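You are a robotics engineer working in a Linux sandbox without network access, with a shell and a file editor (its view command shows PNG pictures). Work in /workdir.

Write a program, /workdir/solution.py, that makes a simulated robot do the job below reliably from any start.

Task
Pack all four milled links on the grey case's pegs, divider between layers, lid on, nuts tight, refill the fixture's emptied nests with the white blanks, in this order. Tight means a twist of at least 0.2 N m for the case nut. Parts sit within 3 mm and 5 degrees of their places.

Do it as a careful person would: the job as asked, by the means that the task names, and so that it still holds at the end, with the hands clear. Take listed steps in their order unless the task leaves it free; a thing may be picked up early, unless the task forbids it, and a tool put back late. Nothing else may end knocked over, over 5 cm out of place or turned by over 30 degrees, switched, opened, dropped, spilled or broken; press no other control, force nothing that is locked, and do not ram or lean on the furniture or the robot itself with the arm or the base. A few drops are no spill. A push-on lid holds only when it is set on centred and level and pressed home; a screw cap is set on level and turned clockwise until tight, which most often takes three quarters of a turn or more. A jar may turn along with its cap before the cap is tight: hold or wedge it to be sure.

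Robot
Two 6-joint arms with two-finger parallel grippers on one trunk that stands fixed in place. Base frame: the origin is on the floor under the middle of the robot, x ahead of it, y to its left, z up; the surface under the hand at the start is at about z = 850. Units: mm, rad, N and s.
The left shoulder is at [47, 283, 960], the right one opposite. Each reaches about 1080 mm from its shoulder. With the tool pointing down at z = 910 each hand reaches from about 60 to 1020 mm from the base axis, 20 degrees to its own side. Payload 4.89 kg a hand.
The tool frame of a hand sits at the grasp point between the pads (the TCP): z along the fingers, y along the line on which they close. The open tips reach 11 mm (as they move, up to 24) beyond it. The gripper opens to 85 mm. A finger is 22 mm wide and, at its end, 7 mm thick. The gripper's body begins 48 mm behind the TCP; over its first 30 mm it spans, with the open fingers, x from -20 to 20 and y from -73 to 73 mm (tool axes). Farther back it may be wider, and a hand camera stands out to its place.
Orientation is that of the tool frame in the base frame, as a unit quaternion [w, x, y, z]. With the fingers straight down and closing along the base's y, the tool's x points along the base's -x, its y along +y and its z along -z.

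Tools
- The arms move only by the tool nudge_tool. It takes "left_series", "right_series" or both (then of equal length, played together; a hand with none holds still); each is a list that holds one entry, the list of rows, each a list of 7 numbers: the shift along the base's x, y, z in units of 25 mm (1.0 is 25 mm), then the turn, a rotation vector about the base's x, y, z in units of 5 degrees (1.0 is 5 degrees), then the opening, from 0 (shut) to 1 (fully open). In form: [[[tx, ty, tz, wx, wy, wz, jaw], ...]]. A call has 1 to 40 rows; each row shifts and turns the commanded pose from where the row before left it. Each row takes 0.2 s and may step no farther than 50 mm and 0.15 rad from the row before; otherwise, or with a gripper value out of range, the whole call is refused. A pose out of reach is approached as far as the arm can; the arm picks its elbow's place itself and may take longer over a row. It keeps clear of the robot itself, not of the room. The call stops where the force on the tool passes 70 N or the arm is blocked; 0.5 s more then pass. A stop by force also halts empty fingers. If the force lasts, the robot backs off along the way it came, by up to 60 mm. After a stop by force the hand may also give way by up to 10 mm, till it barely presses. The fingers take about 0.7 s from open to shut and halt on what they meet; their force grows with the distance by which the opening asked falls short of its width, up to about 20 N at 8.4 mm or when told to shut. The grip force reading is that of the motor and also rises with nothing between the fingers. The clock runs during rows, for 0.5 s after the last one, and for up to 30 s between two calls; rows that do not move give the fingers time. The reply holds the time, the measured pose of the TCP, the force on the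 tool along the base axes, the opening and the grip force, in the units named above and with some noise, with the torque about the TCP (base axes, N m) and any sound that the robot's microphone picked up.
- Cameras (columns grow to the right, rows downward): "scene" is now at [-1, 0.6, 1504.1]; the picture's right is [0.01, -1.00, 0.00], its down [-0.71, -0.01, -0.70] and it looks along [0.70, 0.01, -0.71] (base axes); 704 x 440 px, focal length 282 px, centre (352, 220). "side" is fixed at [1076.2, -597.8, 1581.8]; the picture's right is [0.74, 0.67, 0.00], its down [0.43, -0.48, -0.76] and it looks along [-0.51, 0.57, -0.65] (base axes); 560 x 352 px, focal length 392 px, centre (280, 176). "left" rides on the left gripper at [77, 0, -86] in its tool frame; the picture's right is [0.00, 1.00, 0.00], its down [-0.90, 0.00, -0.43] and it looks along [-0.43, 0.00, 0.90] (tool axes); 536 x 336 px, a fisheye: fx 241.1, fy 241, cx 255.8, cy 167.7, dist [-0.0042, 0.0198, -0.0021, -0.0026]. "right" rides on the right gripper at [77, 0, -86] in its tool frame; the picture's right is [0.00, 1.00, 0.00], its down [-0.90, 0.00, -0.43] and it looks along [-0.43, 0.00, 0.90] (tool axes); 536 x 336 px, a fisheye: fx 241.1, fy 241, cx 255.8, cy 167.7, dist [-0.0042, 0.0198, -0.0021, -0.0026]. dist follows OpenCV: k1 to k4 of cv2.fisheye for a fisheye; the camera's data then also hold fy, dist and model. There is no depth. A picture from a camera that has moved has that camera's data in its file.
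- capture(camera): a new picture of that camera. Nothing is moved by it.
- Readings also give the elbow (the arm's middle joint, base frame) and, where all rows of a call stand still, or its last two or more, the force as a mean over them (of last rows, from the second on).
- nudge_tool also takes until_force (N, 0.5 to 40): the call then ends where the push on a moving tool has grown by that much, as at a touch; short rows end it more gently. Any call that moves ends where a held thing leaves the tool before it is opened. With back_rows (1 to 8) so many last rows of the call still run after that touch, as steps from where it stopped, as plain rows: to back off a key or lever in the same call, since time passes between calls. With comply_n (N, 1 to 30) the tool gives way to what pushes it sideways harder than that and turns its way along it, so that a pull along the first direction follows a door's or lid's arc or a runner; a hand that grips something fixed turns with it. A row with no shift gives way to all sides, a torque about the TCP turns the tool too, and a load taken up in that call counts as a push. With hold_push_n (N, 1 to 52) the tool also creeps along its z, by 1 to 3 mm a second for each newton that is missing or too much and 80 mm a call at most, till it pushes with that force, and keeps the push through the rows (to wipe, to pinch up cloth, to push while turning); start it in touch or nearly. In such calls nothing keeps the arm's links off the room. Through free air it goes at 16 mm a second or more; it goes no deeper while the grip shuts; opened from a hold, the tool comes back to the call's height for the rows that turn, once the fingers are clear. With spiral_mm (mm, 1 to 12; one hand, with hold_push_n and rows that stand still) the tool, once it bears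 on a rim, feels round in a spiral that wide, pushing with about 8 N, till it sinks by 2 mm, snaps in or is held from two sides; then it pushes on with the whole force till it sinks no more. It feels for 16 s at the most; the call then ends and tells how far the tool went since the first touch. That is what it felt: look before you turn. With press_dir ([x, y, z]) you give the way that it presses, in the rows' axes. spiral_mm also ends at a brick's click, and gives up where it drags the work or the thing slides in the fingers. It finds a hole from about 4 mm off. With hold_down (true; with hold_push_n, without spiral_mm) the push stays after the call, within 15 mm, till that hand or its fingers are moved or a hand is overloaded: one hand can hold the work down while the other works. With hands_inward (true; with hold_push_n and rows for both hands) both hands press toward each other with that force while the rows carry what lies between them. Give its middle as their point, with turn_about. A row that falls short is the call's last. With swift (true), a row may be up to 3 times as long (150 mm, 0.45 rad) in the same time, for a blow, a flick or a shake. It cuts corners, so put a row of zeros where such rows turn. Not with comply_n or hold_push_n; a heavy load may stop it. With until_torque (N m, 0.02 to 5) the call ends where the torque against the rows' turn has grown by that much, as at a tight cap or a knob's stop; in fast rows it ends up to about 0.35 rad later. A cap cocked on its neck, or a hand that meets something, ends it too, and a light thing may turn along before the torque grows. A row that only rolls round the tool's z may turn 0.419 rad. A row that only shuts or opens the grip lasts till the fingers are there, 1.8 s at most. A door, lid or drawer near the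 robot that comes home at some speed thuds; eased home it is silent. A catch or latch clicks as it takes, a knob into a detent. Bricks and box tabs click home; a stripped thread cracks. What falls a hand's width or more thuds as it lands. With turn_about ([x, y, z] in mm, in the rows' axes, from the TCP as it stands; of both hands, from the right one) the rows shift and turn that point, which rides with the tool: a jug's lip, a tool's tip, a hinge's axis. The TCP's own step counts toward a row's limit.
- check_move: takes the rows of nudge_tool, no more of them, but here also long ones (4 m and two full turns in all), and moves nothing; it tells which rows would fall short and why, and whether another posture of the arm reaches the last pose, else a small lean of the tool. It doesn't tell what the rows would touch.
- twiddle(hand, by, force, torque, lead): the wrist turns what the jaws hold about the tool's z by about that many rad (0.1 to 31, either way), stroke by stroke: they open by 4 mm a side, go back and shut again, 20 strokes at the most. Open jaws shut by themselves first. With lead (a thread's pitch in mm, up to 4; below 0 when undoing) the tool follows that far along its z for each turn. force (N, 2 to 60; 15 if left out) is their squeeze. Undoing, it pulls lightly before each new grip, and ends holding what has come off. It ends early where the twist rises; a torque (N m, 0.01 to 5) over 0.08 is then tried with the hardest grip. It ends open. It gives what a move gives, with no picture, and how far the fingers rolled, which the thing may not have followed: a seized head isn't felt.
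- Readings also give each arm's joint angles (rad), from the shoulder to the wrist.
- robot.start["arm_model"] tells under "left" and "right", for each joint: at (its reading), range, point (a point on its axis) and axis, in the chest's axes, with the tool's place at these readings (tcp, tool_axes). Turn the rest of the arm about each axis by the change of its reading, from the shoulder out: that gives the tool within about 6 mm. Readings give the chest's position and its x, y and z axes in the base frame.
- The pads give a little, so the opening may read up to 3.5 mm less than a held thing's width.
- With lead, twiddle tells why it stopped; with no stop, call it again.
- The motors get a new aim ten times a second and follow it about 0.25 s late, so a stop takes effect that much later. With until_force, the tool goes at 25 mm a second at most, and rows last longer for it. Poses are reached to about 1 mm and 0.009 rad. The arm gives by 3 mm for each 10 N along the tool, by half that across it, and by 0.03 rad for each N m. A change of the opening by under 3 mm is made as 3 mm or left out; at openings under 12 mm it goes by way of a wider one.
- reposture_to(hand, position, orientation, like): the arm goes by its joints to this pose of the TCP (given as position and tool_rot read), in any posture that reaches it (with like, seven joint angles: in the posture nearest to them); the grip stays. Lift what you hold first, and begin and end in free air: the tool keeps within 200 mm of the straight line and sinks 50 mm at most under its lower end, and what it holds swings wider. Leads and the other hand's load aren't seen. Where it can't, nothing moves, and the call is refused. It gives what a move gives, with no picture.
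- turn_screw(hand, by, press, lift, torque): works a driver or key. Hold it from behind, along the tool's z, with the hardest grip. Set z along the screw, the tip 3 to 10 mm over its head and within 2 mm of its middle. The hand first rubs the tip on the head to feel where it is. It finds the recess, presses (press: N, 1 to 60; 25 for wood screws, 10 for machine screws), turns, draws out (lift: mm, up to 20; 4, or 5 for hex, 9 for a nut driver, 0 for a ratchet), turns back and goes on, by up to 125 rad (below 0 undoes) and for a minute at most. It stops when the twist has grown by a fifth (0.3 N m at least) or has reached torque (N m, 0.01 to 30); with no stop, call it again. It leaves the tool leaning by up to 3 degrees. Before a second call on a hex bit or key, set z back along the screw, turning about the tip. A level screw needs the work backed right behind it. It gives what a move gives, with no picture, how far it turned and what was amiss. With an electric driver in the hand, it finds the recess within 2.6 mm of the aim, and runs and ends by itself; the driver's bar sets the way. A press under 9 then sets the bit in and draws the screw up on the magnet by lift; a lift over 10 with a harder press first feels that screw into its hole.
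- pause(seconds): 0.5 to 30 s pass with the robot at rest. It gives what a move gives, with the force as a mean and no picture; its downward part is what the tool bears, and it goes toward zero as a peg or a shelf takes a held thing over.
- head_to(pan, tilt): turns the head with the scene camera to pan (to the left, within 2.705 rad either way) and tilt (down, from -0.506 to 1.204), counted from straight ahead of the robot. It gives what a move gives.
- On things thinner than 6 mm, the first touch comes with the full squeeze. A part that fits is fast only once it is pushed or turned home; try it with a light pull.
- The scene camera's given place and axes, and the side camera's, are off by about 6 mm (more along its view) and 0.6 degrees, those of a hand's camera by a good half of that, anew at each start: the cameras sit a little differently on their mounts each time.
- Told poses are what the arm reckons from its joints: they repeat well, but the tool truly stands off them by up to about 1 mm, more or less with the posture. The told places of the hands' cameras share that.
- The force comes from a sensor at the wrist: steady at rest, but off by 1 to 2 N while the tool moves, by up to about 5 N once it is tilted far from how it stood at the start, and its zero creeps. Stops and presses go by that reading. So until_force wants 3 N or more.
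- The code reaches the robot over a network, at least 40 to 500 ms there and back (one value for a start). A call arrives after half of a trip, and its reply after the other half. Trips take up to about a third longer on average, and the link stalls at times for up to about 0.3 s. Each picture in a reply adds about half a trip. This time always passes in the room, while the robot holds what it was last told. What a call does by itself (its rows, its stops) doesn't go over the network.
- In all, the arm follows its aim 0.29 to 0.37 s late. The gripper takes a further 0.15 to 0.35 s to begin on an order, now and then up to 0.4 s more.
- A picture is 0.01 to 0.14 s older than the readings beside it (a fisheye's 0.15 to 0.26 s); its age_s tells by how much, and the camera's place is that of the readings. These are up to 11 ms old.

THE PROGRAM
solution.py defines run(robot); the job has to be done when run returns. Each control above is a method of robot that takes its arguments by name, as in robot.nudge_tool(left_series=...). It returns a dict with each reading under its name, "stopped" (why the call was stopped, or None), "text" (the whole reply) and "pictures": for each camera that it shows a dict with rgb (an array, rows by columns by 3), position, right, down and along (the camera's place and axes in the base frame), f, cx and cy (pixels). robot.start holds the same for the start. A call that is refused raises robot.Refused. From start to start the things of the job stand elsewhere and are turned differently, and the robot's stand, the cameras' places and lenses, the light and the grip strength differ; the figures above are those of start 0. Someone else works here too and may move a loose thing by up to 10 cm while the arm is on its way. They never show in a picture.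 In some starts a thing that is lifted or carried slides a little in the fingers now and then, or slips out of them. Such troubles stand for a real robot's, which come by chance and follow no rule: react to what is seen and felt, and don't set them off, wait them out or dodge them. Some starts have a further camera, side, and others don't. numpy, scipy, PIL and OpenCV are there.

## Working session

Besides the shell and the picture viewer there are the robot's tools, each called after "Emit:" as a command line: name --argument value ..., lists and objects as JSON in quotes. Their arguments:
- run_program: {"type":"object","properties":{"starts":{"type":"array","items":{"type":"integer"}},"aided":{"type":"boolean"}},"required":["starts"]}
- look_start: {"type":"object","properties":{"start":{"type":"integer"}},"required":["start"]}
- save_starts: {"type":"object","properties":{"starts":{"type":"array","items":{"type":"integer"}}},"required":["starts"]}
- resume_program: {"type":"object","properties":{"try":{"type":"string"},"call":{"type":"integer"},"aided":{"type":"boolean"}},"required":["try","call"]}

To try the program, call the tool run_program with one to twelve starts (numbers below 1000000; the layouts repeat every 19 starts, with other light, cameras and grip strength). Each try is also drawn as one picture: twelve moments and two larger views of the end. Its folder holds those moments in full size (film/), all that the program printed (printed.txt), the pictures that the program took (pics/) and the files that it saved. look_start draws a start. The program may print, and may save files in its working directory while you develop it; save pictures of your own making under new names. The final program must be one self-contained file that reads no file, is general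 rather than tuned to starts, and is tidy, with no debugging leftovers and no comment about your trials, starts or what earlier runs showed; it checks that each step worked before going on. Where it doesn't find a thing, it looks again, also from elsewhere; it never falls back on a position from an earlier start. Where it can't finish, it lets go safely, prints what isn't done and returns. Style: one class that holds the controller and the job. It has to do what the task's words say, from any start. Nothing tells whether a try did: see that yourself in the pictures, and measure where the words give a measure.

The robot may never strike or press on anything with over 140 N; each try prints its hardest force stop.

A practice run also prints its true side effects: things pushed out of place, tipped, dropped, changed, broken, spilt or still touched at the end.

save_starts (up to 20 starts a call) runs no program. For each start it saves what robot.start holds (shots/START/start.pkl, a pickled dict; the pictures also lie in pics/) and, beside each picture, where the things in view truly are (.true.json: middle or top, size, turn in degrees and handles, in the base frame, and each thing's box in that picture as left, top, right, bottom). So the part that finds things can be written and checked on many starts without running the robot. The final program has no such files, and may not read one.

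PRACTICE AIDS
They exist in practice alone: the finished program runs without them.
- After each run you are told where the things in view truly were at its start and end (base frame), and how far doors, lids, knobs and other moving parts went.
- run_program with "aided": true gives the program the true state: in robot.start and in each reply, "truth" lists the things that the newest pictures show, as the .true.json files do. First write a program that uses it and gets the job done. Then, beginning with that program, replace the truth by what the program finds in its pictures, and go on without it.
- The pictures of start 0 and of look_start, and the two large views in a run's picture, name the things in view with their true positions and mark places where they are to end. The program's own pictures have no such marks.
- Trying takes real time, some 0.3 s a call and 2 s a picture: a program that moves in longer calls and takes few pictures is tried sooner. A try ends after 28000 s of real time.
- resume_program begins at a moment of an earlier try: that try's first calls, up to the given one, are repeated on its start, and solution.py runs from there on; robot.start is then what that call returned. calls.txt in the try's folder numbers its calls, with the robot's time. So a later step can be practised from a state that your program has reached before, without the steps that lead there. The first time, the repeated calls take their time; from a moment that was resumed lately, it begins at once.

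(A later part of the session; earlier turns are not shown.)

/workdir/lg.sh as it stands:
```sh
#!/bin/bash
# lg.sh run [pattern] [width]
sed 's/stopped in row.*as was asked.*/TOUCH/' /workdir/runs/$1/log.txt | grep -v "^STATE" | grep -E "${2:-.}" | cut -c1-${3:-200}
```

Emit:
run_program --starts '[0,2,3,4,5,6,7,9,10,12]' --aided true

```text
start 0: the program ran to its end; ended at 1168 s after 531 calls; force stops 0; side effects: none; picture: runs/013_start0/film.png
truly, at the start (base frame, mm): milled link middle [806.0, 101.0, 935.0], turned 0.0 degrees; milled link middle [806.0, 457.0, 935.0], turned 0.0 degrees; milled link middle [638.0, -350.0, 862.0], turned -2.0 degrees; milled link middle [706.0, -350.0, 862.0], turned 3.0 degrees; case divider middle [504.0, 128.0, 860.0], turned 97.0 degrees; case lid middle [446.0, -186.0, 861.0], turned -90.0 degrees; case nut middle [454.0, -60.0, 858.0], turned -12.0 degrees; case nut middle [521.0, 12.0, 858.0], turned -14.0 degrees; white blank middle [523.0, 254.0, 858.0], turned -67.0 degrees; white blank middle [458.0, 345.0, 858.0], turned 66.0 degrees; aluminium blank middle [638.0, -180.0, 862.0], turned 2.0 degrees; link case middle [655.0, -25.0, 879.0], turned 0.0 degrees; four-nest fixture middle [816.0, 285.0, 922.0], turned 0.0 degrees; aluminium blank middle [706.0, -177.0, 862.0], turned -3.0 degrees; tray for blanks middle [745.0, -180.0, 861.0], turned 0.0 degrees
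truly, at the end (base frame, mm): milled link middle [806.0, 101.0, 935.0], turned 0.0 degrees; milled link middle [806.0, 457.0, 935.0], turned 0.0 degrees; milled link middle [684.0, -25.0, 862.0], turned 0.0 degrees; milled link middle [682.0, -172.0, 870.0], turned -6.0 degrees; case divider middle [504.0, 128.0, 860.0], turned 97.0 degrees; case lid middle [446.0, -186.0, 861.0], turned -90.0 degrees; case nut middle [454.0, -60.0, 858.0], turned -12.0 degrees; case nut middle [521.0, 12.0, 858.0], turned -14.0 degrees; white blank middle [523.0, 254.0, 858.0], turned -67.0 degrees; white blank middle [458.0, 345.0, 858.0], turned 66.0 degrees
truly, parts that move: vise screw turns from 0 (shut) to 1080 (open) degrees: 0 at the start, 0 to 0 on the way, 0 at the end; sliding jaw slides from -1 (shut) to 12 (open) mm: 0.1 at the start, 0.1 to 0.1 on the way, 0.1 at the end; near left ball plunger slides from 0 (shut) to 2 (open) mm: 0.2 at the start, 0.2 to 0.2 on the way, 0.2 at the end; near right ball plunger slides from 0 (shut) to 2 (open) mm: 0.1 at the start, 0.1 to 0.1 on the way, 0.1 at the end
Setback: test drop.
Setback: test drop.
Setback: the lost link was not found.
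Setback: the right arm did not reach its goal.
Setback: the right arm did not reach its goal.
Setback: the lost link was not found.
Setback: the lost link was not found.
Setback: the lost link was not found.
Setback: the lost link was not found.
Setback: the lost link was not found.
Stopped: the link could not be brought to its place. Not done: the second link, the divider, the third link, the fourth link, the lid, the far nut, the near nut, the right blank, the left blank.

start 2: the program ran to its end; ended at 317 s after 154 calls; force stops 0; side effects: none; picture: runs/013_start2/film.png
truly, at the start (base frame, mm): milled link middle [806.0, 101.0, 935.0], turned 0.0 degrees; milled link middle [806.0, 457.0, 935.0], turned 0.0 degrees; milled link middle [638.0, -350.0, 862.0], turned -2.0 degrees; milled link middle [706.0, -350.0, 862.0], turned 3.0 degrees; case divider middle [484.0, 129.0, 860.0], turned 105.0 degrees; case lid middle [506.0, -249.0, 861.0], turned 85.0 degrees; case nut middle [519.0, -84.0, 858.0], turned -20.0 degrees; case nut middle [492.0, 2.0, 858.0], turned 28.0 degrees; white blank middle [493.0, 259.0, 858.0], turned 103.0 degrees; white blank middle [467.0, 324.0, 858.0], turned 96.0 degrees; aluminium blank middle [638.0, -180.0, 862.0], turned 2.0 degrees; link case middle [655.0, -25.0, 879.0], turned 0.0 degrees; aluminium blank middle [706.0, -177.0, 862.0], turned -3.0 degrees; spindle guard middle [706.0, 648.0, 1343.0], turned to 0.0 degrees (shut 0.0, open 100.0)
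truly, at the end (base frame, mm): milled link middle [806.0, 101.0, 935.0], turned 0.0 degrees; milled link middle [806.0, 457.0, 935.0], turned 0.0 degrees; milled link middle [638.0, -350.0, 862.0], turned -2.0 degrees; milled link middle [663.0, -192.0, 862.0], turned -179.0 degrees; case divider middle [484.0, 129.0, 860.0], turned 105.0 degrees; case lid middle [506.0, -249.0, 861.0], turned 85.0 degrees; case nut middle [519.0, -84.0, 858.0], turned -20.0 degrees; case nut middle [492.0, 2.0, 858.0], turned 28.0 degrees; white blank middle [493.0, 259.0, 858.0], turned 103.0 degrees; white blank middle [467.0, 324.0, 858.0], turned 96.0 degrees; aluminium blank middle [629.0, -179.0, 862.0], turned -1.0 degrees
truly, parts that move: spindle guard turns from 0 (shut) to 100 (open) degrees: 0 at the start, 0 to 0 on the way, 0 at the end; vise screw turns from 0 (shut) to 1080 (open) degrees: 0 at the start, 0 to 0 on the way, 0 at the end; sliding jaw slides from -1 (shut) to 12 (open) mm: 0.1 at the start, 0.1 to 0.1 on the way, 0.1 at the end
Setback: test drop.
Setback: the fingers did not get hold of the link.
Setback: the fingers did not get hold of the link.
Setback: the fingers did not get hold of the link.
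Setback: the fingers did not get hold of the link.
Setback: the fingers did not get hold of the link.
Setback: the fingers did not get hold of the link.
Setback: the fingers did not get hold of the link.
Setback: the fingers did not get hold of the link.
Stopped: the link could not be brought to its place. Not done: the first link, the second link, the divider, the third link, the fourth link, the lid, the far nut, the near nut, the right blank, the left blank.

start 3: the program ran to its end; ended at 1587 s after 726 calls; force stops 0; side effects: none; picture: runs/013_start3/film.png
truly, at the start (base frame, mm): milled link middle [906.0, 1.0, 935.0], turned 0.0 degrees; milled link middle [906.0, 357.0, 935.0], turned 0.0 degrees; milled link middle [738.0, -450.0, 862.0], turned -2.0 degrees; milled link middle [806.0, -450.0, 862.0], turned 3.0 degrees; case divider middle [598.0, 36.0, 860.0], turned 101.0 degrees; case lid middle [593.0, -322.0, 861.0], turned 78.0 degrees; case nut middle [545.0, -111.0, 858.0], turned 10.0 degrees; case nut middle [592.0, -122.0, 858.0], turned -14.0 degrees; white blank middle [566.0, 149.0, 858.0], turned 88.0 degrees; white blank middle [584.0, 236.0, 858.0], turned 86.0 degrees; aluminium blank middle [738.0, -280.0, 862.0], turned 2.0 degrees; link case middle [755.0, -125.0, 879.0], turned 0.0 degrees; aluminium blank middle [806.0, -277.0, 862.0], turned -3.0 degrees; spindle guard middle [806.0, 548.0, 1343.0], turned to 0.0 degrees (shut 0.0, open 100.0); tray for blanks middle [845.0, -280.0, 861.0], turned 0.0 degrees
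truly, at the end (base frame, mm): milled link middle [837.0, -27.0, 858.0], turned -90.0 degrees; milled link middle [906.0, 357.0, 935.0], turned 0.0 degrees; milled link middle [784.0, -125.0, 862.0], turned 0.0 degrees; milled link middle [726.0, -125.0, 862.0], turned 0.0 degrees; case divider middle [755.0, -125.0, 880.0], turned 0.0 degrees; case lid middle [593.0, -322.0, 861.0], turned 78.0 degrees; case nut middle [545.0, -111.0, 858.0], turned 10.0 degrees; case nut middle [592.0, -122.0, 858.0], turned -14.0 degrees; white blank middle [566.0, 149.0, 858.0], turned 88.0 degrees; white blank middle [584.0, 236.0, 858.0], turned 86.0 degrees
truly, parts that move: spindle guard turns from 0 (shut) to 100 (open) degrees: 0 at the start, 0 to 0 on the way, 0 at the end; sliding jaw slides from -1 (shut) to 12 (open) mm: 0.1 at the start, 0.1 to 0.1 on the way, 0.1 at the end; near left ball plunger slides from 0 (shut) to 2 (open) mm: 0.2 at the start, -0 to 0.2 on the way, -0 at the end; near right ball plunger slides from 0 (shut) to 2 (open) mm: 0.1 at the start, 0.1 to 0.1 on the way, 0.1 at the end; far left ball plunger slides from 0 (shut) to 2 (open) mm: 0.1 at the start, 0.1 to 0.1 on the way, 0.1 at the end; far right ball plunger slides from 0 (shut) to 2 (open) mm: 0.1 at the start, 0.1 to 0.1 on the way, 0.1 at the end
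Setback: test drop.
Setback: test drop.
Setback: test drop.
Setback: test drop.
Setback: the lost link was not found.
Setback: the lost link was not found.
Setback: the right arm did not reach its goal.
Setback: the lost link was not found.
Setback: the lost link was not found.
Setback: the right arm did not reach its goal.
Setback: the lost link was not found.
Setback: the right arm did not reach its goal.
Stopped: the link could not be brought to its place. Not done: the third link, the fourth link, the lid, the far nut, the near nut, the right blank, the left blank.

start 4: the program ran to its end; ended at 1132 s after 487 calls; force stops 0; side effects: none; picture: runs/013_start4/film.png
truly, at the start (base frame, mm): milled link middle [856.0, 101.0, 935.0], turned 0.0 degrees; milled link middle [856.0, 457.0, 935.0], turned 0.0 degrees; milled link middle [688.0, -350.0, 862.0], turned -2.0 degrees; milled link middle [756.0, -350.0, 862.0], turned 3.0 degrees; case divider middle [564.0, 135.0, 860.0], turned 106.0 degrees; case lid middle [483.0, -186.0, 861.0], turned 100.0 degrees; case nut middle [506.0, 18.0, 858.0], turned -30.0 degrees; case nut middle [572.0, 3.0, 858.0], turned -16.0 degrees; white blank middle [553.0, 268.0, 858.0], turned 86.0 degrees; white blank middle [563.0, 330.0, 858.0], turned 96.0 degrees; aluminium blank middle [688.0, -180.0, 862.0], turned 2.0 degrees; link case middle [705.0, -25.0, 879.0], turned 0.0 degrees; aluminium blank middle [756.0, -177.0, 862.0], turned -3.0 degrees; tray for blanks middle [795.0, -180.0, 861.0], turned 0.0 degrees; aluminium blank middle [824.0, -180.0, 862.0], turned 1.0 degrees; spindle guard middle [756.0, 648.0, 1343.0], turned to 0.0 degrees (shut 0.0, open 100.0)
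truly, at the end (base frame, mm): milled link middle [734.0, -26.0, 881.0], turned -1.0 degrees; milled link middle [676.0, -25.0, 881.0], turned 180.0 degrees; milled link middle [676.0, -25.0, 862.0], turned 0.0 degrees; milled link middle [734.0, -25.0, 862.0], turned 0.0 degrees; case divider middle [705.0, -25.0, 880.0], turned 180.0 degrees; case lid middle [706.0, -25.0, 904.0], turned 0.0 degrees; case nut middle [506.0, 18.0, 858.0], turned -30.0 degrees; case nut middle [854.0, -33.0, 858.0], turned -67.0 degrees; white blank middle [553.0, 268.0, 858.0], turned 86.0 degrees; white blank middle [563.0, 330.0, 858.0], turned 96.0 degrees
truly, parts that move: spindle guard turns from 0 (shut) to 100 (open) degrees: 0 at the start, 0 to 0 on the way, 0 at the end; vise screw turns from 0 (shut) to 1080 (open) degrees: 0 at the start, 0 to 0 on the way, 0 at the end; sliding jaw slides from -1 (shut) to 12 (open) mm: 0.1 at the start, 0.1 to 0.1 on the way, 0.1 at the end; near left ball plunger slides from 0 (shut) to 2 (open) mm: -0 at the start, -0 to -0 on the way, -0 at the end
Setback: test drop.
Setback: the divider slipped out of the fingers.
Setback: test drop.
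Setback: test drop.
Setback: the lost nut was not found.
Setback: the lost nut was not found.
Setback: the lost nut was not found.
Setback: the lost nut was not found.
Setback: the lost nut was not found.
Setback: the lost nut was not found.
Setback: the lost nut was not found.
Setback: the lost nut was not found.
Stopped: the nut could not be brought to its place. Not done: the far nut, the near nut, the right blank, the left blank.

start 5: the program ran to its end; ended at 1937 s after 789 calls; force stops 0; side effects: none; picture: runs/013_start5/film.png
truly, at the start (base frame, mm): milled link middle [856.0, 1.0, 935.0], turned 0.0 degrees; milled link middle [856.0, 357.0, 935.0], turned 0.0 degrees; milled link middle [688.0, -450.0, 862.0], turned -2.0 degrees; milled link middle [756.0, -450.0, 862.0], turned 3.0 degrees; case divider middle [572.0, 31.0, 860.0], turned -31.0 degrees; case lid middle [538.0, -311.0, 861.0], turned 95.0 degrees; case nut middle [523.0, -146.0, 858.0], turned 30.0 degrees; case nut middle [519.0, -86.0, 858.0], turned 6.0 degrees; white blank middle [550.0, 155.0, 858.0], turned 90.0 degrees; white blank middle [526.0, 265.0, 858.0], turned 74.0 degrees; aluminium blank middle [688.0, -280.0, 862.0], turned 2.0 degrees; link case middle [705.0, -125.0, 879.0], turned 0.0 degrees; aluminium blank middle [756.0, -277.0, 862.0], turned -3.0 degrees; spindle guard middle [756.0, 548.0, 1343.0], turned to 0.0 degrees (shut 0.0, open 100.0)
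truly, at the end (base frame, mm): milled link middle [751.0, -55.0, 866.0], turned 136.0 degrees; milled link middle [856.0, 357.0, 935.0], turned 0.0 degrees; milled link middle [676.0, -125.0, 862.0], turned 0.0 degrees; milled link middle [734.0, -125.0, 862.0], turned 0.0 degrees; case divider middle [705.0, -125.0, 880.0], turned 179.0 degrees; case lid middle [538.0, -311.0, 861.0], turned 95.0 degrees; case nut middle [523.0, -146.0, 858.0], turned 30.0 degrees; case nut middle [519.0, -86.0, 858.0], turned 6.0 degrees; white blank middle [550.0, 155.0, 858.0], turned 90.0 degrees; white blank middle [526.0, 265.0, 858.0], turned 74.0 degrees; aluminium blank middle [688.0, -280.0, 862.0], turned 2.0 degrees
truly, parts that move: spindle guard turns from 0 (shut) to 100 (open) degrees: 0 at the start, 0 to 0 on the way, 0 at the end; vise screw turns from 0 (shut) to 1080 (open) degrees: 0 at the start, 0 to 0 on the way, 0 at the end; sliding jaw slides from -1 (shut) to 12 (open) mm: 0.1 at the start, 0.1 to 0.1 on the way, 0.1 at the end; near left ball plunger slides from 0 (shut) to 2 (open) mm: -0 at the start, -0 to -0 on the way, -0 at the end; near right ball plunger slides from 0 (shut) to 2 (open) mm: 0.1 at the start, 0.1 to 0.1 on the way, 0.1 at the end
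Setback: test drop.
Setback: test drop.
Setback: test drop.
Setback: the lost link was not found.
Setback: the right arm did not reach its goal.
Setback: the fingers did not get hold of the bar on edge.
Setback: the lost link was not found.
Setback: the right arm did not reach its goal.
Setback: the right arm did not reach its goal.
Setback: the lost link was not found.
Setback: the fingers did not get hold of the bar on edge.
Stopped: the link could not be brought to its place. Not done: the third link, the fourth link, the lid, the far nut, the near nut, the right blank, the left blank.

start 6: the program ran to its end; ended at 1389 s after 672 calls; force stops 0; side effects: none; picture: runs/013_start6/film.png
truly, at the start (base frame, mm): milled link middle [906.0, 151.0, 935.0], turned 0.0 degrees; milled link middle [906.0, 507.0, 935.0], turned 0.0 degrees; milled link middle [738.0, -300.0, 862.0], turned -2.0 degrees; milled link middle [806.0, -300.0, 862.0], turned 3.0 degrees; case divider middle [622.0, 182.0, 860.0], turned 90.0 degrees; case lid middle [613.0, -175.0, 861.0], turned 91.0 degrees; case nut middle [586.0, -34.0, 858.0], turned -4.0 degrees; case nut middle [608.0, 27.0, 858.0], turned -46.0 degrees; white blank middle [606.0, 302.0, 858.0], turned 106.0 degrees; white blank middle [598.0, 378.0, 858.0], turned 92.0 degrees; spindle guard middle [806.0, 698.0, 1343.0], turned to 0.0 degrees (shut 0.0, open 100.0); aluminium blank middle [738.0, -130.0, 862.0], turned 2.0 degrees; four-nest fixture middle [916.0, 335.0, 922.0], turned 0.0 degrees; link case middle [755.0, 25.0, 879.0], turned 0.0 degrees; aluminium blank middle [965.0, 507.0, 935.0], turned 0.0 degrees
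truly, at the end (base frame, mm): milled link middle [906.0, 151.0, 935.0], turned 0.0 degrees; milled link middle [906.0, 507.0, 935.0], turned 0.0 degrees; milled link middle [784.0, 26.0, 862.0], turned -180.0 degrees; milled link middle [763.0, -168.0, 881.0], turned 90.0 degrees; case divider middle [622.0, 182.0, 860.0], turned 90.0 degrees; case lid middle [613.0, -175.0, 861.0], turned 91.0 degrees; case nut middle [586.0, -34.0, 858.0], turned -4.0 degrees; case nut middle [608.0, 27.0, 858.0], turned -46.0 degrees; white blank middle [606.0, 302.0, 858.0], turned 106.0 degrees; white blank middle [598.0, 378.0, 858.0], turned 92.0 degrees
truly, parts that move: spindle guard turns from 0 (shut) to 100 (open) degrees: 0 at the start, 0 to 0 on the way, 0 at the end; vise screw turns from 0 (shut) to 1080 (open) degrees: 0 at the start, 0 to 0 on the way, 0 at the end; sliding jaw slides from -1 (shut) to 12 (open) mm: 0.1 at the start, 0.1 to 0.1 on the way, 0.1 at the end
Setback: test drop.
Setback: the link slipped out of the fingers.
Setback: test drop.
Setback: the lost link was not found.
Setback: the right arm did not reach its goal.
Setback: the right arm did not reach its goal.
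Setback: the lost link was not found.
Setback: the right arm did not reach its goal.
Setback: the right arm did not reach its goal.
Setback: the lost link was not found.
Setback: the lost link was not found.
Stopped: the link could not be brought to its place. Not done: the second link, the divider, the third link, the fourth link, the lid, the far nut, the near nut, the right blank, the left blank.

start 7: the program ran to its end; ended at 760 s after 372 calls; force stops 0; side effects: none; picture: runs/013_start7/film.png
truly, at the start (base frame, mm): milled link middle [806.0, 1.0, 935.0], turned 0.0 degrees; milled link middle [806.0, 357.0, 935.0], turned 0.0 degrees; milled link middle [638.0, -450.0, 862.0], turned -2.0 degrees; milled link middle [706.0, -450.0, 862.0], turned 3.0 degrees; case divider middle [512.0, 28.0, 860.0], turned 96.0 degrees; case lid middle [412.0, -255.0, 861.0], turned 97.0 degrees; case nut middle [415.0, -85.0, 858.0], turned 4.0 degrees; case nut middle [462.0, -114.0, 858.0], turned 22.0 degrees; white blank middle [469.0, 153.0, 858.0], turned 107.0 degrees; white blank middle [512.0, 255.0, 858.0], turned 116.0 degrees; aluminium blank middle [638.0, -280.0, 862.0], turned 2.0 degrees; link case middle [655.0, -125.0, 879.0], turned 0.0 degrees; aluminium blank middle [706.0, -277.0, 862.0], turned -3.0 degrees; tray for blanks middle [745.0, -280.0, 861.0], turned 0.0 degrees; aluminium blank middle [774.0, -280.0, 862.0], turned 1.0 degrees
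truly, at the end (base frame, mm): milled link middle [678.0, -84.0, 881.0], turned 21.0 degrees; milled link middle [679.0, -8.0, 858.0], turned -69.0 degrees; milled link middle [625.0, -105.0, 862.0], turned 21.0 degrees; milled link middle [680.0, -84.0, 862.0], turned 21.0 degrees; case divider middle [652.0, -94.0, 880.0], turned -159.0 degrees; case lid middle [412.0, -255.0, 861.0], turned 97.0 degrees; case nut middle [413.0, -88.0, 858.0], turned 20.0 degrees; case nut middle [462.0, -114.0, 858.0], turned 22.0 degrees; white blank middle [469.0, 153.0, 858.0], turned 107.0 degrees; white blank middle [512.0, 255.0, 858.0], turned 116.0 degrees; aluminium blank middle [638.0, -280.0, 862.0], turned 2.0 degrees
truly, parts that move: vise screw turns from 0 (shut) to 1080 (open) degrees: 0 at the start, 0 to 0 on the way, 0 at the end; sliding jaw slides from -1 (shut) to 12 (open) mm: 0.1 at the start, 0.1 to 0.1 on the way, 0.1 at the end; near left ball plunger slides from 0 (shut) to 2 (open) mm: -0 at the start, -0 to -0 on the way, -0 at the end
Setback: test drop.
Setback: test drop.
Setback: test drop.
Setback: the divider slipped out of the fingers.
Setback: test drop.
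Setback: test drop.
Setback: the fingers did not get hold of the link.
Setback: the fingers did not get hold of the link.
Setback: the fingers did not get hold of the link.
Setback: the fingers did not get hold of the link.
Setback: the fingers did not get hold of the link.
Setback: the fingers did not get hold of the link.
Setback: the fingers did not get hold of the link.
Setback: the fingers did not get hold of the link.
Stopped: the link could not be brought to its place. Not done: the fourth link, the lid, the far nut, the near nut, the right blank, the left blank.

start 9: the program ran to its end; ended at 1009 s after 431 calls; force stops 0; side effects: none; picture: runs/013_start9/film.png
truly, at the start (base frame, mm): milled link middle [856.0, 51.0, 935.0], turned 0.0 degrees; milled link middle [856.0, 407.0, 935.0], turned 0.0 degrees; milled link middle [688.0, -400.0, 862.0], turned -2.0 degrees; milled link middle [756.0, -400.0, 862.0], turned 3.0 degrees; case divider middle [543.0, 70.0, 860.0], turned 84.0 degrees; case lid middle [497.0, -237.0, 861.0], turned 68.0 degrees; case nut middle [477.0, -46.0, 858.0], turned -17.0 degrees; case nut middle [530.0, -94.0, 858.0], turned 17.0 degrees; white blank middle [557.0, 202.0, 858.0], turned 93.0 degrees; white blank middle [520.0, 282.0, 858.0], turned 54.0 degrees; four-nest fixture middle [866.0, 235.0, 922.0], turned 0.0 degrees; link case middle [705.0, -75.0, 879.0], turned 0.0 degrees
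truly, at the end (base frame, mm): milled link middle [819.0, -26.0, 880.0], turned -66.0 degrees; milled link middle [856.0, 407.0, 935.0], turned 0.0 degrees; milled link middle [676.0, -75.0, 862.0], turned 0.0 degrees; milled link middle [734.0, -75.0, 862.0], turned 0.0 degrees; case divider middle [706.0, -75.0, 880.0], turned 0.0 degrees; case lid middle [497.0, -237.0, 861.0], turned 68.0 degrees; case nut middle [477.0, -46.0, 858.0], turned -17.0 degrees; case nut middle [530.0, -94.0, 858.0], turned 17.0 degrees; white blank middle [557.0, 202.0, 858.0], turned 93.0 degrees; white blank middle [520.0, 282.0, 858.0], turned 54.0 degrees; link case middle [705.0, -75.0, 879.0], turned 0.0 degrees; aluminium blank middle [688.0, -230.0, 862.0], turned 2.0 degrees; aluminium blank middle [756.0, -227.0, 862.0], turned -3.0 degrees; aluminium chip middle [807.0, -115.0, 826.0], turned 82.0 degrees; tray for blanks middle [795.0, -230.0, 861.0], turned 0.0 degrees; aluminium blank middle [824.0, -230.0, 862.0], turned 1.0 degrees
truly, parts that move: sliding jaw slides from -1 (shut) to 12 (open) mm: 0.1 at the start, 0.1 to 0.1 on the way, 0.1 at the end; near left ball plunger slides from 0 (shut) to 2 (open) mm: 0.2 at the start, -0 to 0.2 on the way, -0 at the end; near right ball plunger slides from 0 (shut) to 2 (open) mm: 0.1 at the start, 0.1 to 0.1 on the way, 0.1 at the end; far left ball plunger slides from 0 (shut) to 2 (open) mm: 0.1 at the start, 0.1 to 0.1 on the way, 0.1 at the end
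Setback: test drop.
Setback: test drop.
Setback: test drop.
Setback: test drop.
Setback: the lost link was not found.
Setback: the left arm did not reach its goal.
Setback: the right arm did not reach its goal.
Setback: the fingers did not get hold of the bar on edge.
Setback: the right arm did not reach its goal.
Setback: the right arm did not reach its goal.
Setback: the right arm did not reach its goal.
Setback: the right arm did not reach its goal.
Stopped: the link could not be brought to its place. Not done: the third link, the fourth link, the lid, the far nut, the near nut, the right blank, the left blank.
The right hand could not be taken clear: the right arm did not reach its goal.

start 10: the program ran to its end; ended at 1730 s after 689 calls; force stops 0; side effects: none; picture: runs/013_start10/film.png
truly, at the start (base frame, mm): milled link middle [806.0, 101.0, 935.0], turned 0.0 degrees; milled link middle [806.0, 457.0, 935.0], turned 0.0 degrees; milled link middle [638.0, -350.0, 862.0], turned -2.0 degrees; milled link middle [706.0, -350.0, 862.0], turned 3.0 degrees; case divider middle [516.0, 125.0, 860.0], turned 100.0 degrees; case lid middle [478.0, -215.0, 861.0], turned 89.0 degrees; case nut middle [477.0, -56.0, 858.0], turned -28.0 degrees; case nut middle [472.0, 11.0, 858.0], turned 105.0 degrees; white blank middle [500.0, 272.0, 858.0], turned 90.0 degrees; white blank middle [509.0, 361.0, 858.0], turned 71.0 degrees; aluminium blank middle [638.0, -180.0, 862.0], turned 2.0 degrees; link case middle [655.0, -25.0, 879.0], turned 0.0 degrees; aluminium blank middle [706.0, -177.0, 862.0], turned -3.0 degrees; spindle guard middle [706.0, 648.0, 1343.0], turned to 0.0 degrees (shut 0.0, open 100.0)
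truly, at the end (base frame, mm): milled link middle [796.0, 97.0, 946.0], turned -42.0 degrees; milled link middle [806.0, 457.0, 935.0], turned 0.0 degrees; milled link middle [627.0, -25.0, 862.0], turned 0.0 degrees; milled link middle [685.0, -25.0, 862.0], turned 0.0 degrees; case divider middle [656.0, -25.0, 880.0], turned -180.0 degrees; case lid middle [478.0, -215.0, 861.0], turned 89.0 degrees; case nut middle [477.0, -56.0, 858.0], turned -28.0 degrees; case nut middle [472.0, 11.0, 858.0], turned 105.0 degrees; white blank middle [500.0, 272.0, 858.0], turned 90.0 degrees; white blank middle [509.0, 361.0, 858.0], turned 71.0 degrees
truly, parts that move: spindle guard turns from 0 (shut) to 100 (open) degrees: 0 at the start, 0 to 0 on the way, 0 at the end; vise screw turns from 0 (shut) to 1080 (open) degrees: 0 at the start, 0 to 0 on the way, 0 at the end; sliding jaw slides from -1 (shut) to 12 (open) mm: 0.1 at the start, 0.1 to 0.1 on the way, 0.1 at the end; near left ball plunger slides from 0 (shut) to 2 (open) mm: -0 at the start, -0 to -0 on the way, -0 at the end; near right ball plunger slides from 0 (shut) to 2 (open) mm: 0.1 at the start, 0.1 to 0.1 on the way, 0.1 at the end
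Setback: test drop.
Setback: test drop.
Setback: test drop.
Setback: test drop.
Setback: the lost link was not found.
Setback: the lost link was not found.
Setback: the right arm did not reach its goal.
Setback: the lost link was not found.
Setback: the lost link was not found.
Setback: the right arm did not reach its goal.
Setback: the lost link was not found.
Setback: the left arm did not reach its goal.
Stopped: the link could not be brought to its place. Not done: the third link, the fourth link, the lid, the far nut, the near nut, the right blank, the left blank.

start 12: the program ran to its end; ended at 515 s after 263 calls; force stops 1, the hardest at 70 N; side effects: none; picture: runs/013_start12/film.png
truly, at the start (base frame, mm): milled link middle [856.0, 51.0, 935.0], turned 0.0 degrees; milled link middle [856.0, 407.0, 935.0], turned 0.0 degrees; milled link middle [688.0, -400.0, 862.0], turned -2.0 degrees; milled link middle [756.0, -400.0, 862.0], turned 3.0 degrees; case divider middle [562.0, 87.0, 860.0], turned 88.0 degrees; case lid middle [554.0, -288.0, 861.0], turned 79.0 degrees; case nut middle [534.0, -128.0, 858.0], turned 91.0 degrees; case nut middle [524.0, -68.0, 858.0], turned 29.0 degrees; white blank middle [557.0, 204.0, 858.0], turned -106.0 degrees; white blank middle [575.0, 293.0, 858.0], turned 76.0 degrees; aluminium blank middle [688.0, -230.0, 862.0], turned 2.0 degrees; link case middle [705.0, -75.0, 879.0], turned 0.0 degrees
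truly, at the end (base frame, mm): milled link middle [781.0, 56.0, 858.0], turned -2.0 degrees; milled link middle [857.0, 407.0, 935.0], turned 0.0 degrees; milled link middle [735.0, -75.0, 862.0], turned 0.0 degrees; milled link middle [676.0, -75.0, 862.0], turned 0.0 degrees; case divider middle [706.0, -75.0, 880.0], turned -180.0 degrees; case lid middle [554.0, -288.0, 861.0], turned 79.0 degrees; case nut middle [534.0, -128.0, 858.0], turned 91.0 degrees; case nut middle [524.0, -68.0, 858.0], turned 29.0 degrees; white blank middle [557.0, 204.0, 858.0], turned -106.0 degrees; white blank middle [575.0, 293.0, 858.0], turned 76.0 degrees
truly, parts that move: sliding jaw slides from -1 (shut) to 12 (open) mm: 0.1 at the start, 0.1 to 0.5 on the way, 0.5 at the end; near left ball plunger slides from 0 (shut) to 2 (open) mm: -0 at the start, -0 to -0 on the way, -0 at the end; near right ball plunger slides from 0 (shut) to 2 (open) mm: 0.1 at the start, 0.1 to 0.1 on the way, 0.1 at the end
Setback: test drop.
Setback: test drop.
Setback: the fingers did not get hold of the link.
Setback: the fingers did not get hold of the link.
Setback: the fingers did not get hold of the link.
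Setback: the fingers did not get hold of the link.
Setback: the fingers did not get hold of the link.
Setback: the fingers did not get hold of the link.
Setback: the fingers did not get hold of the link.
Setback: the fingers did not get hold of the link.
Stopped: the link could not be brought to its place. Not done: the third link, the fourth link, the lid, the far nut, the near nut, the right blank, the left blank.
```

```bash
cd /workdir; for s in 0 2 3 4 5 6 7 9 10 12; do echo "== $s"; ./lg.sh 013_start$s . 400 | grep -E "DROPPED|slipped|=====|picture" | awk '/picture/{n=$2; next} /=====/{if(p)print "      -> recovered"; p=0; next} {print "  pic" n+1, $0; p=1}' | sed -E 's/\.0([],)])/\1/g; s/!!!!! SETBACK the//; s/out of the fingers//' | cut -c1-170 | tr '\n' '\001' | sed 's/\x01      -> / -> /g' | tr '\001' '\n'; done
```

```text
== 0
  pic21 DROPPED link 1 7 (664.2 -178.8 967.0 y-91.02 t0.14) [([658, -246, 880], -12, 2), ([706, -350, 862], 3, 0)] -> recovered
  pic31 DROPPED link 4 8 (636.1 -86.9 930.0 y-89.76 t0.21) [([684, -25, 862], 0, 0), ([682, -172, 870], -6, 90)]
== 2
  pic21 DROPPED link 2 7 (690.0 -136.2 965.9 y-89.10 t0.31) [([663, -192, 862], -179, 180)]
== 3
  pic21 DROPPED link 2 7 (771.7 -236.3 966.9 y-90.81 t0.28) [([773, -239, 874], 0, 14)] -> recovered
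  pic31 DROPPED link 6 8 (727.4 -150.2 930.2 y-89.96 t0.13) [([784, -125, 862], 0, 0), ([720, -139, 883], 0, 26)] -> recovered
  pic41 DROPPED divider 6 13 (714.4 -116.9 924.7 y-149.11 t0.25) [([653, -28, 881], 38, 24)] -> recovered
  pic52 DROPPED link 2 4 (784.6 -100.1 966.9 y89.76 t0.13) [([837, -27, 858], -90, 180), ([784, -125, 862], 0, 0), ([726, -125, 862], 0, 0)]
== 4
  pic25 DROPPED link 5 7 (675.9 -52.0 929.7 y-89.94 t0.15) [([678, -98, 895], 0, 21), ([734, -25, 862], 0, 0)] -> recovered
  pic71  divider slipped  call 211 (564.3 135.0 921.4 y-73.89 t0.08) -> recovered
  pic86 DROPPED lid 0 13 (533.3 -163.0 924.7 y-103.17 t0.20) [([505, -177, 861], 91, 0)] -> recovered
  pic96 DROPPED nut 10 12 (787.8 -62.3 966.2 y-89.79 t0.23) [([854, -33, 858], -67, 180)]
== 5
  pic21 DROPPED link 6 7 (733.8 -148.8 966.8 y-89.95 t0.19) [([856, 1, 935], 0, 0), ([733, -140, 883], 0, 26)] -> recovered
  pic31 DROPPED link 1 7 (682.1 -277.8 927.9 y-91.20 t0.21) [([686, -396, 876], -1, 17), ([734, -125, 862], 0, 0)] -> recovered
  pic62 DROPPED link 1 4 (734.9 -98.7 968.1 y89.72 t0.07) [([751, -55, 866], 136, 90), ([676, -125, 862], 0, 0), ([734, -125, 862], 0, 0)]
== 6
  pic21 DROPPED link 4 7 (783.8 0.1 967.0 y-90.30 t0.16) [([906, 151, 935], 0, 0), ([770, -77, 881], -178, 156)]
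  pic37  link slipped  call 115 (740.7 -298.7 877.5 y-92.09 t0.12) -> recovered
  pic46 DROPPED link 2 8 (756.5 -110.4 928.0 y-88.76 t0.21) [([784, 26, 862], -180, 180), ([763, -168, 881], 90, 95)]
== 7
  pic21 DROPPED link 1 7 (693.6 -279.1 966.0 y-88.98 t0.26) [([638, -450, 862], -2, 0), ([703, -357, 880], 4, 0)] -> recovered
  pic31 DROPPED link 2 7 (630.3 -235.8 928.2 y-90.60 t0.12) [([634, -327, 879], -1, 2), ([685, -125, 862], 0, 0)] -> recovered
  pic41 DROPPED divider 0 13 (551.0 -22.8 922.0 y-106.01 t0.25) [([510, 1, 860], 95, 0)]
  pic45  divider slipped  call 180 (510.5 8.1 921.5 y-84.67 t0.69) -> recovered
  pic53 DROPPED link 3 4 (685.4 -100.8 967.1 y89.82 t0.10) [([697, -93, 895], 0, 17), ([627, -125, 862], 1, 0), ([685, -125, 862], 0, 0)] -> recovered
  pic62 DROPPED link 15 23 (655.5 -5.2 967.1 y50.52 t0.29) [([685, -125, 881], 0, 0), ([686, -27, 858], -54, 180), ([627, -125, 862], 1, 0), ([685, -125, 862], 0, 0)]
== 9
  pic21 DROPPED link 2 7 (740.8 -186.2 967.4 y-88.99 t0.22) [([747, -248, 879], 2, 1)] -> recovered
  pic31 DROPPED link 4 7 (676.8 -99.7 929.6 y-90.11 t0.13) [([680, -194, 879], -2, 1), ([734, -75, 862], 0, 0)] -> recovered
  pic44 DROPPED divider 9 12 (705.7 -24.5 925.1 y-0.13 t0.21) [([694, 28, 882], 180, 26)] -> recovered
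  pic58 DROPPED link 1 4 (735.1 -50.5 966.1 y89.93 t0.04) [([819, -26, 880], -66, 153), ([676, -75, 862], 0, 0), ([734, -75, 862], 0, 0)]
== 10
  pic21 DROPPED link 6 7 (683.3 -50.2 965.6 y-90.18 t0.21) [([806, 101, 935], 0, 0), ([683, -39, 883], 0, 26)] -> recovered
  pic31 DROPPED link 1 7 (631.9 -178.8 927.8 y-91.15 t0.10) [([632, -254, 880], -7, 0), ([685, -25, 862], 0, 0)] -> recovered
  pic41 DROPPED divider 3 10 (603.6 69.9 924.8 y-32.09 t0.07) [([561, 106, 860], 131, 0)] -> recovered
  pic50 DROPPED link 0 4 (715.1 25.6 966.6 y89.97 t0.15) [([792, 88, 952], 0, 3), ([627, -25, 862], 0, 0), ([685, -25, 862], 0, 0)]
== 12
  pic29 DROPPED divider 4 12 (650.6 26.8 923.8 y-38.08 t0.21) [([618, 49, 882], 138, 20)] -> recovered
  pic38 DROPPED link 1 4 (734.6 -50.0 966.3 y89.86 t0.06) [([781, 56, 858], -2, 0), ([735, -75, 862], 0, 0), ([676, -75, 862], 0, 0)]
```

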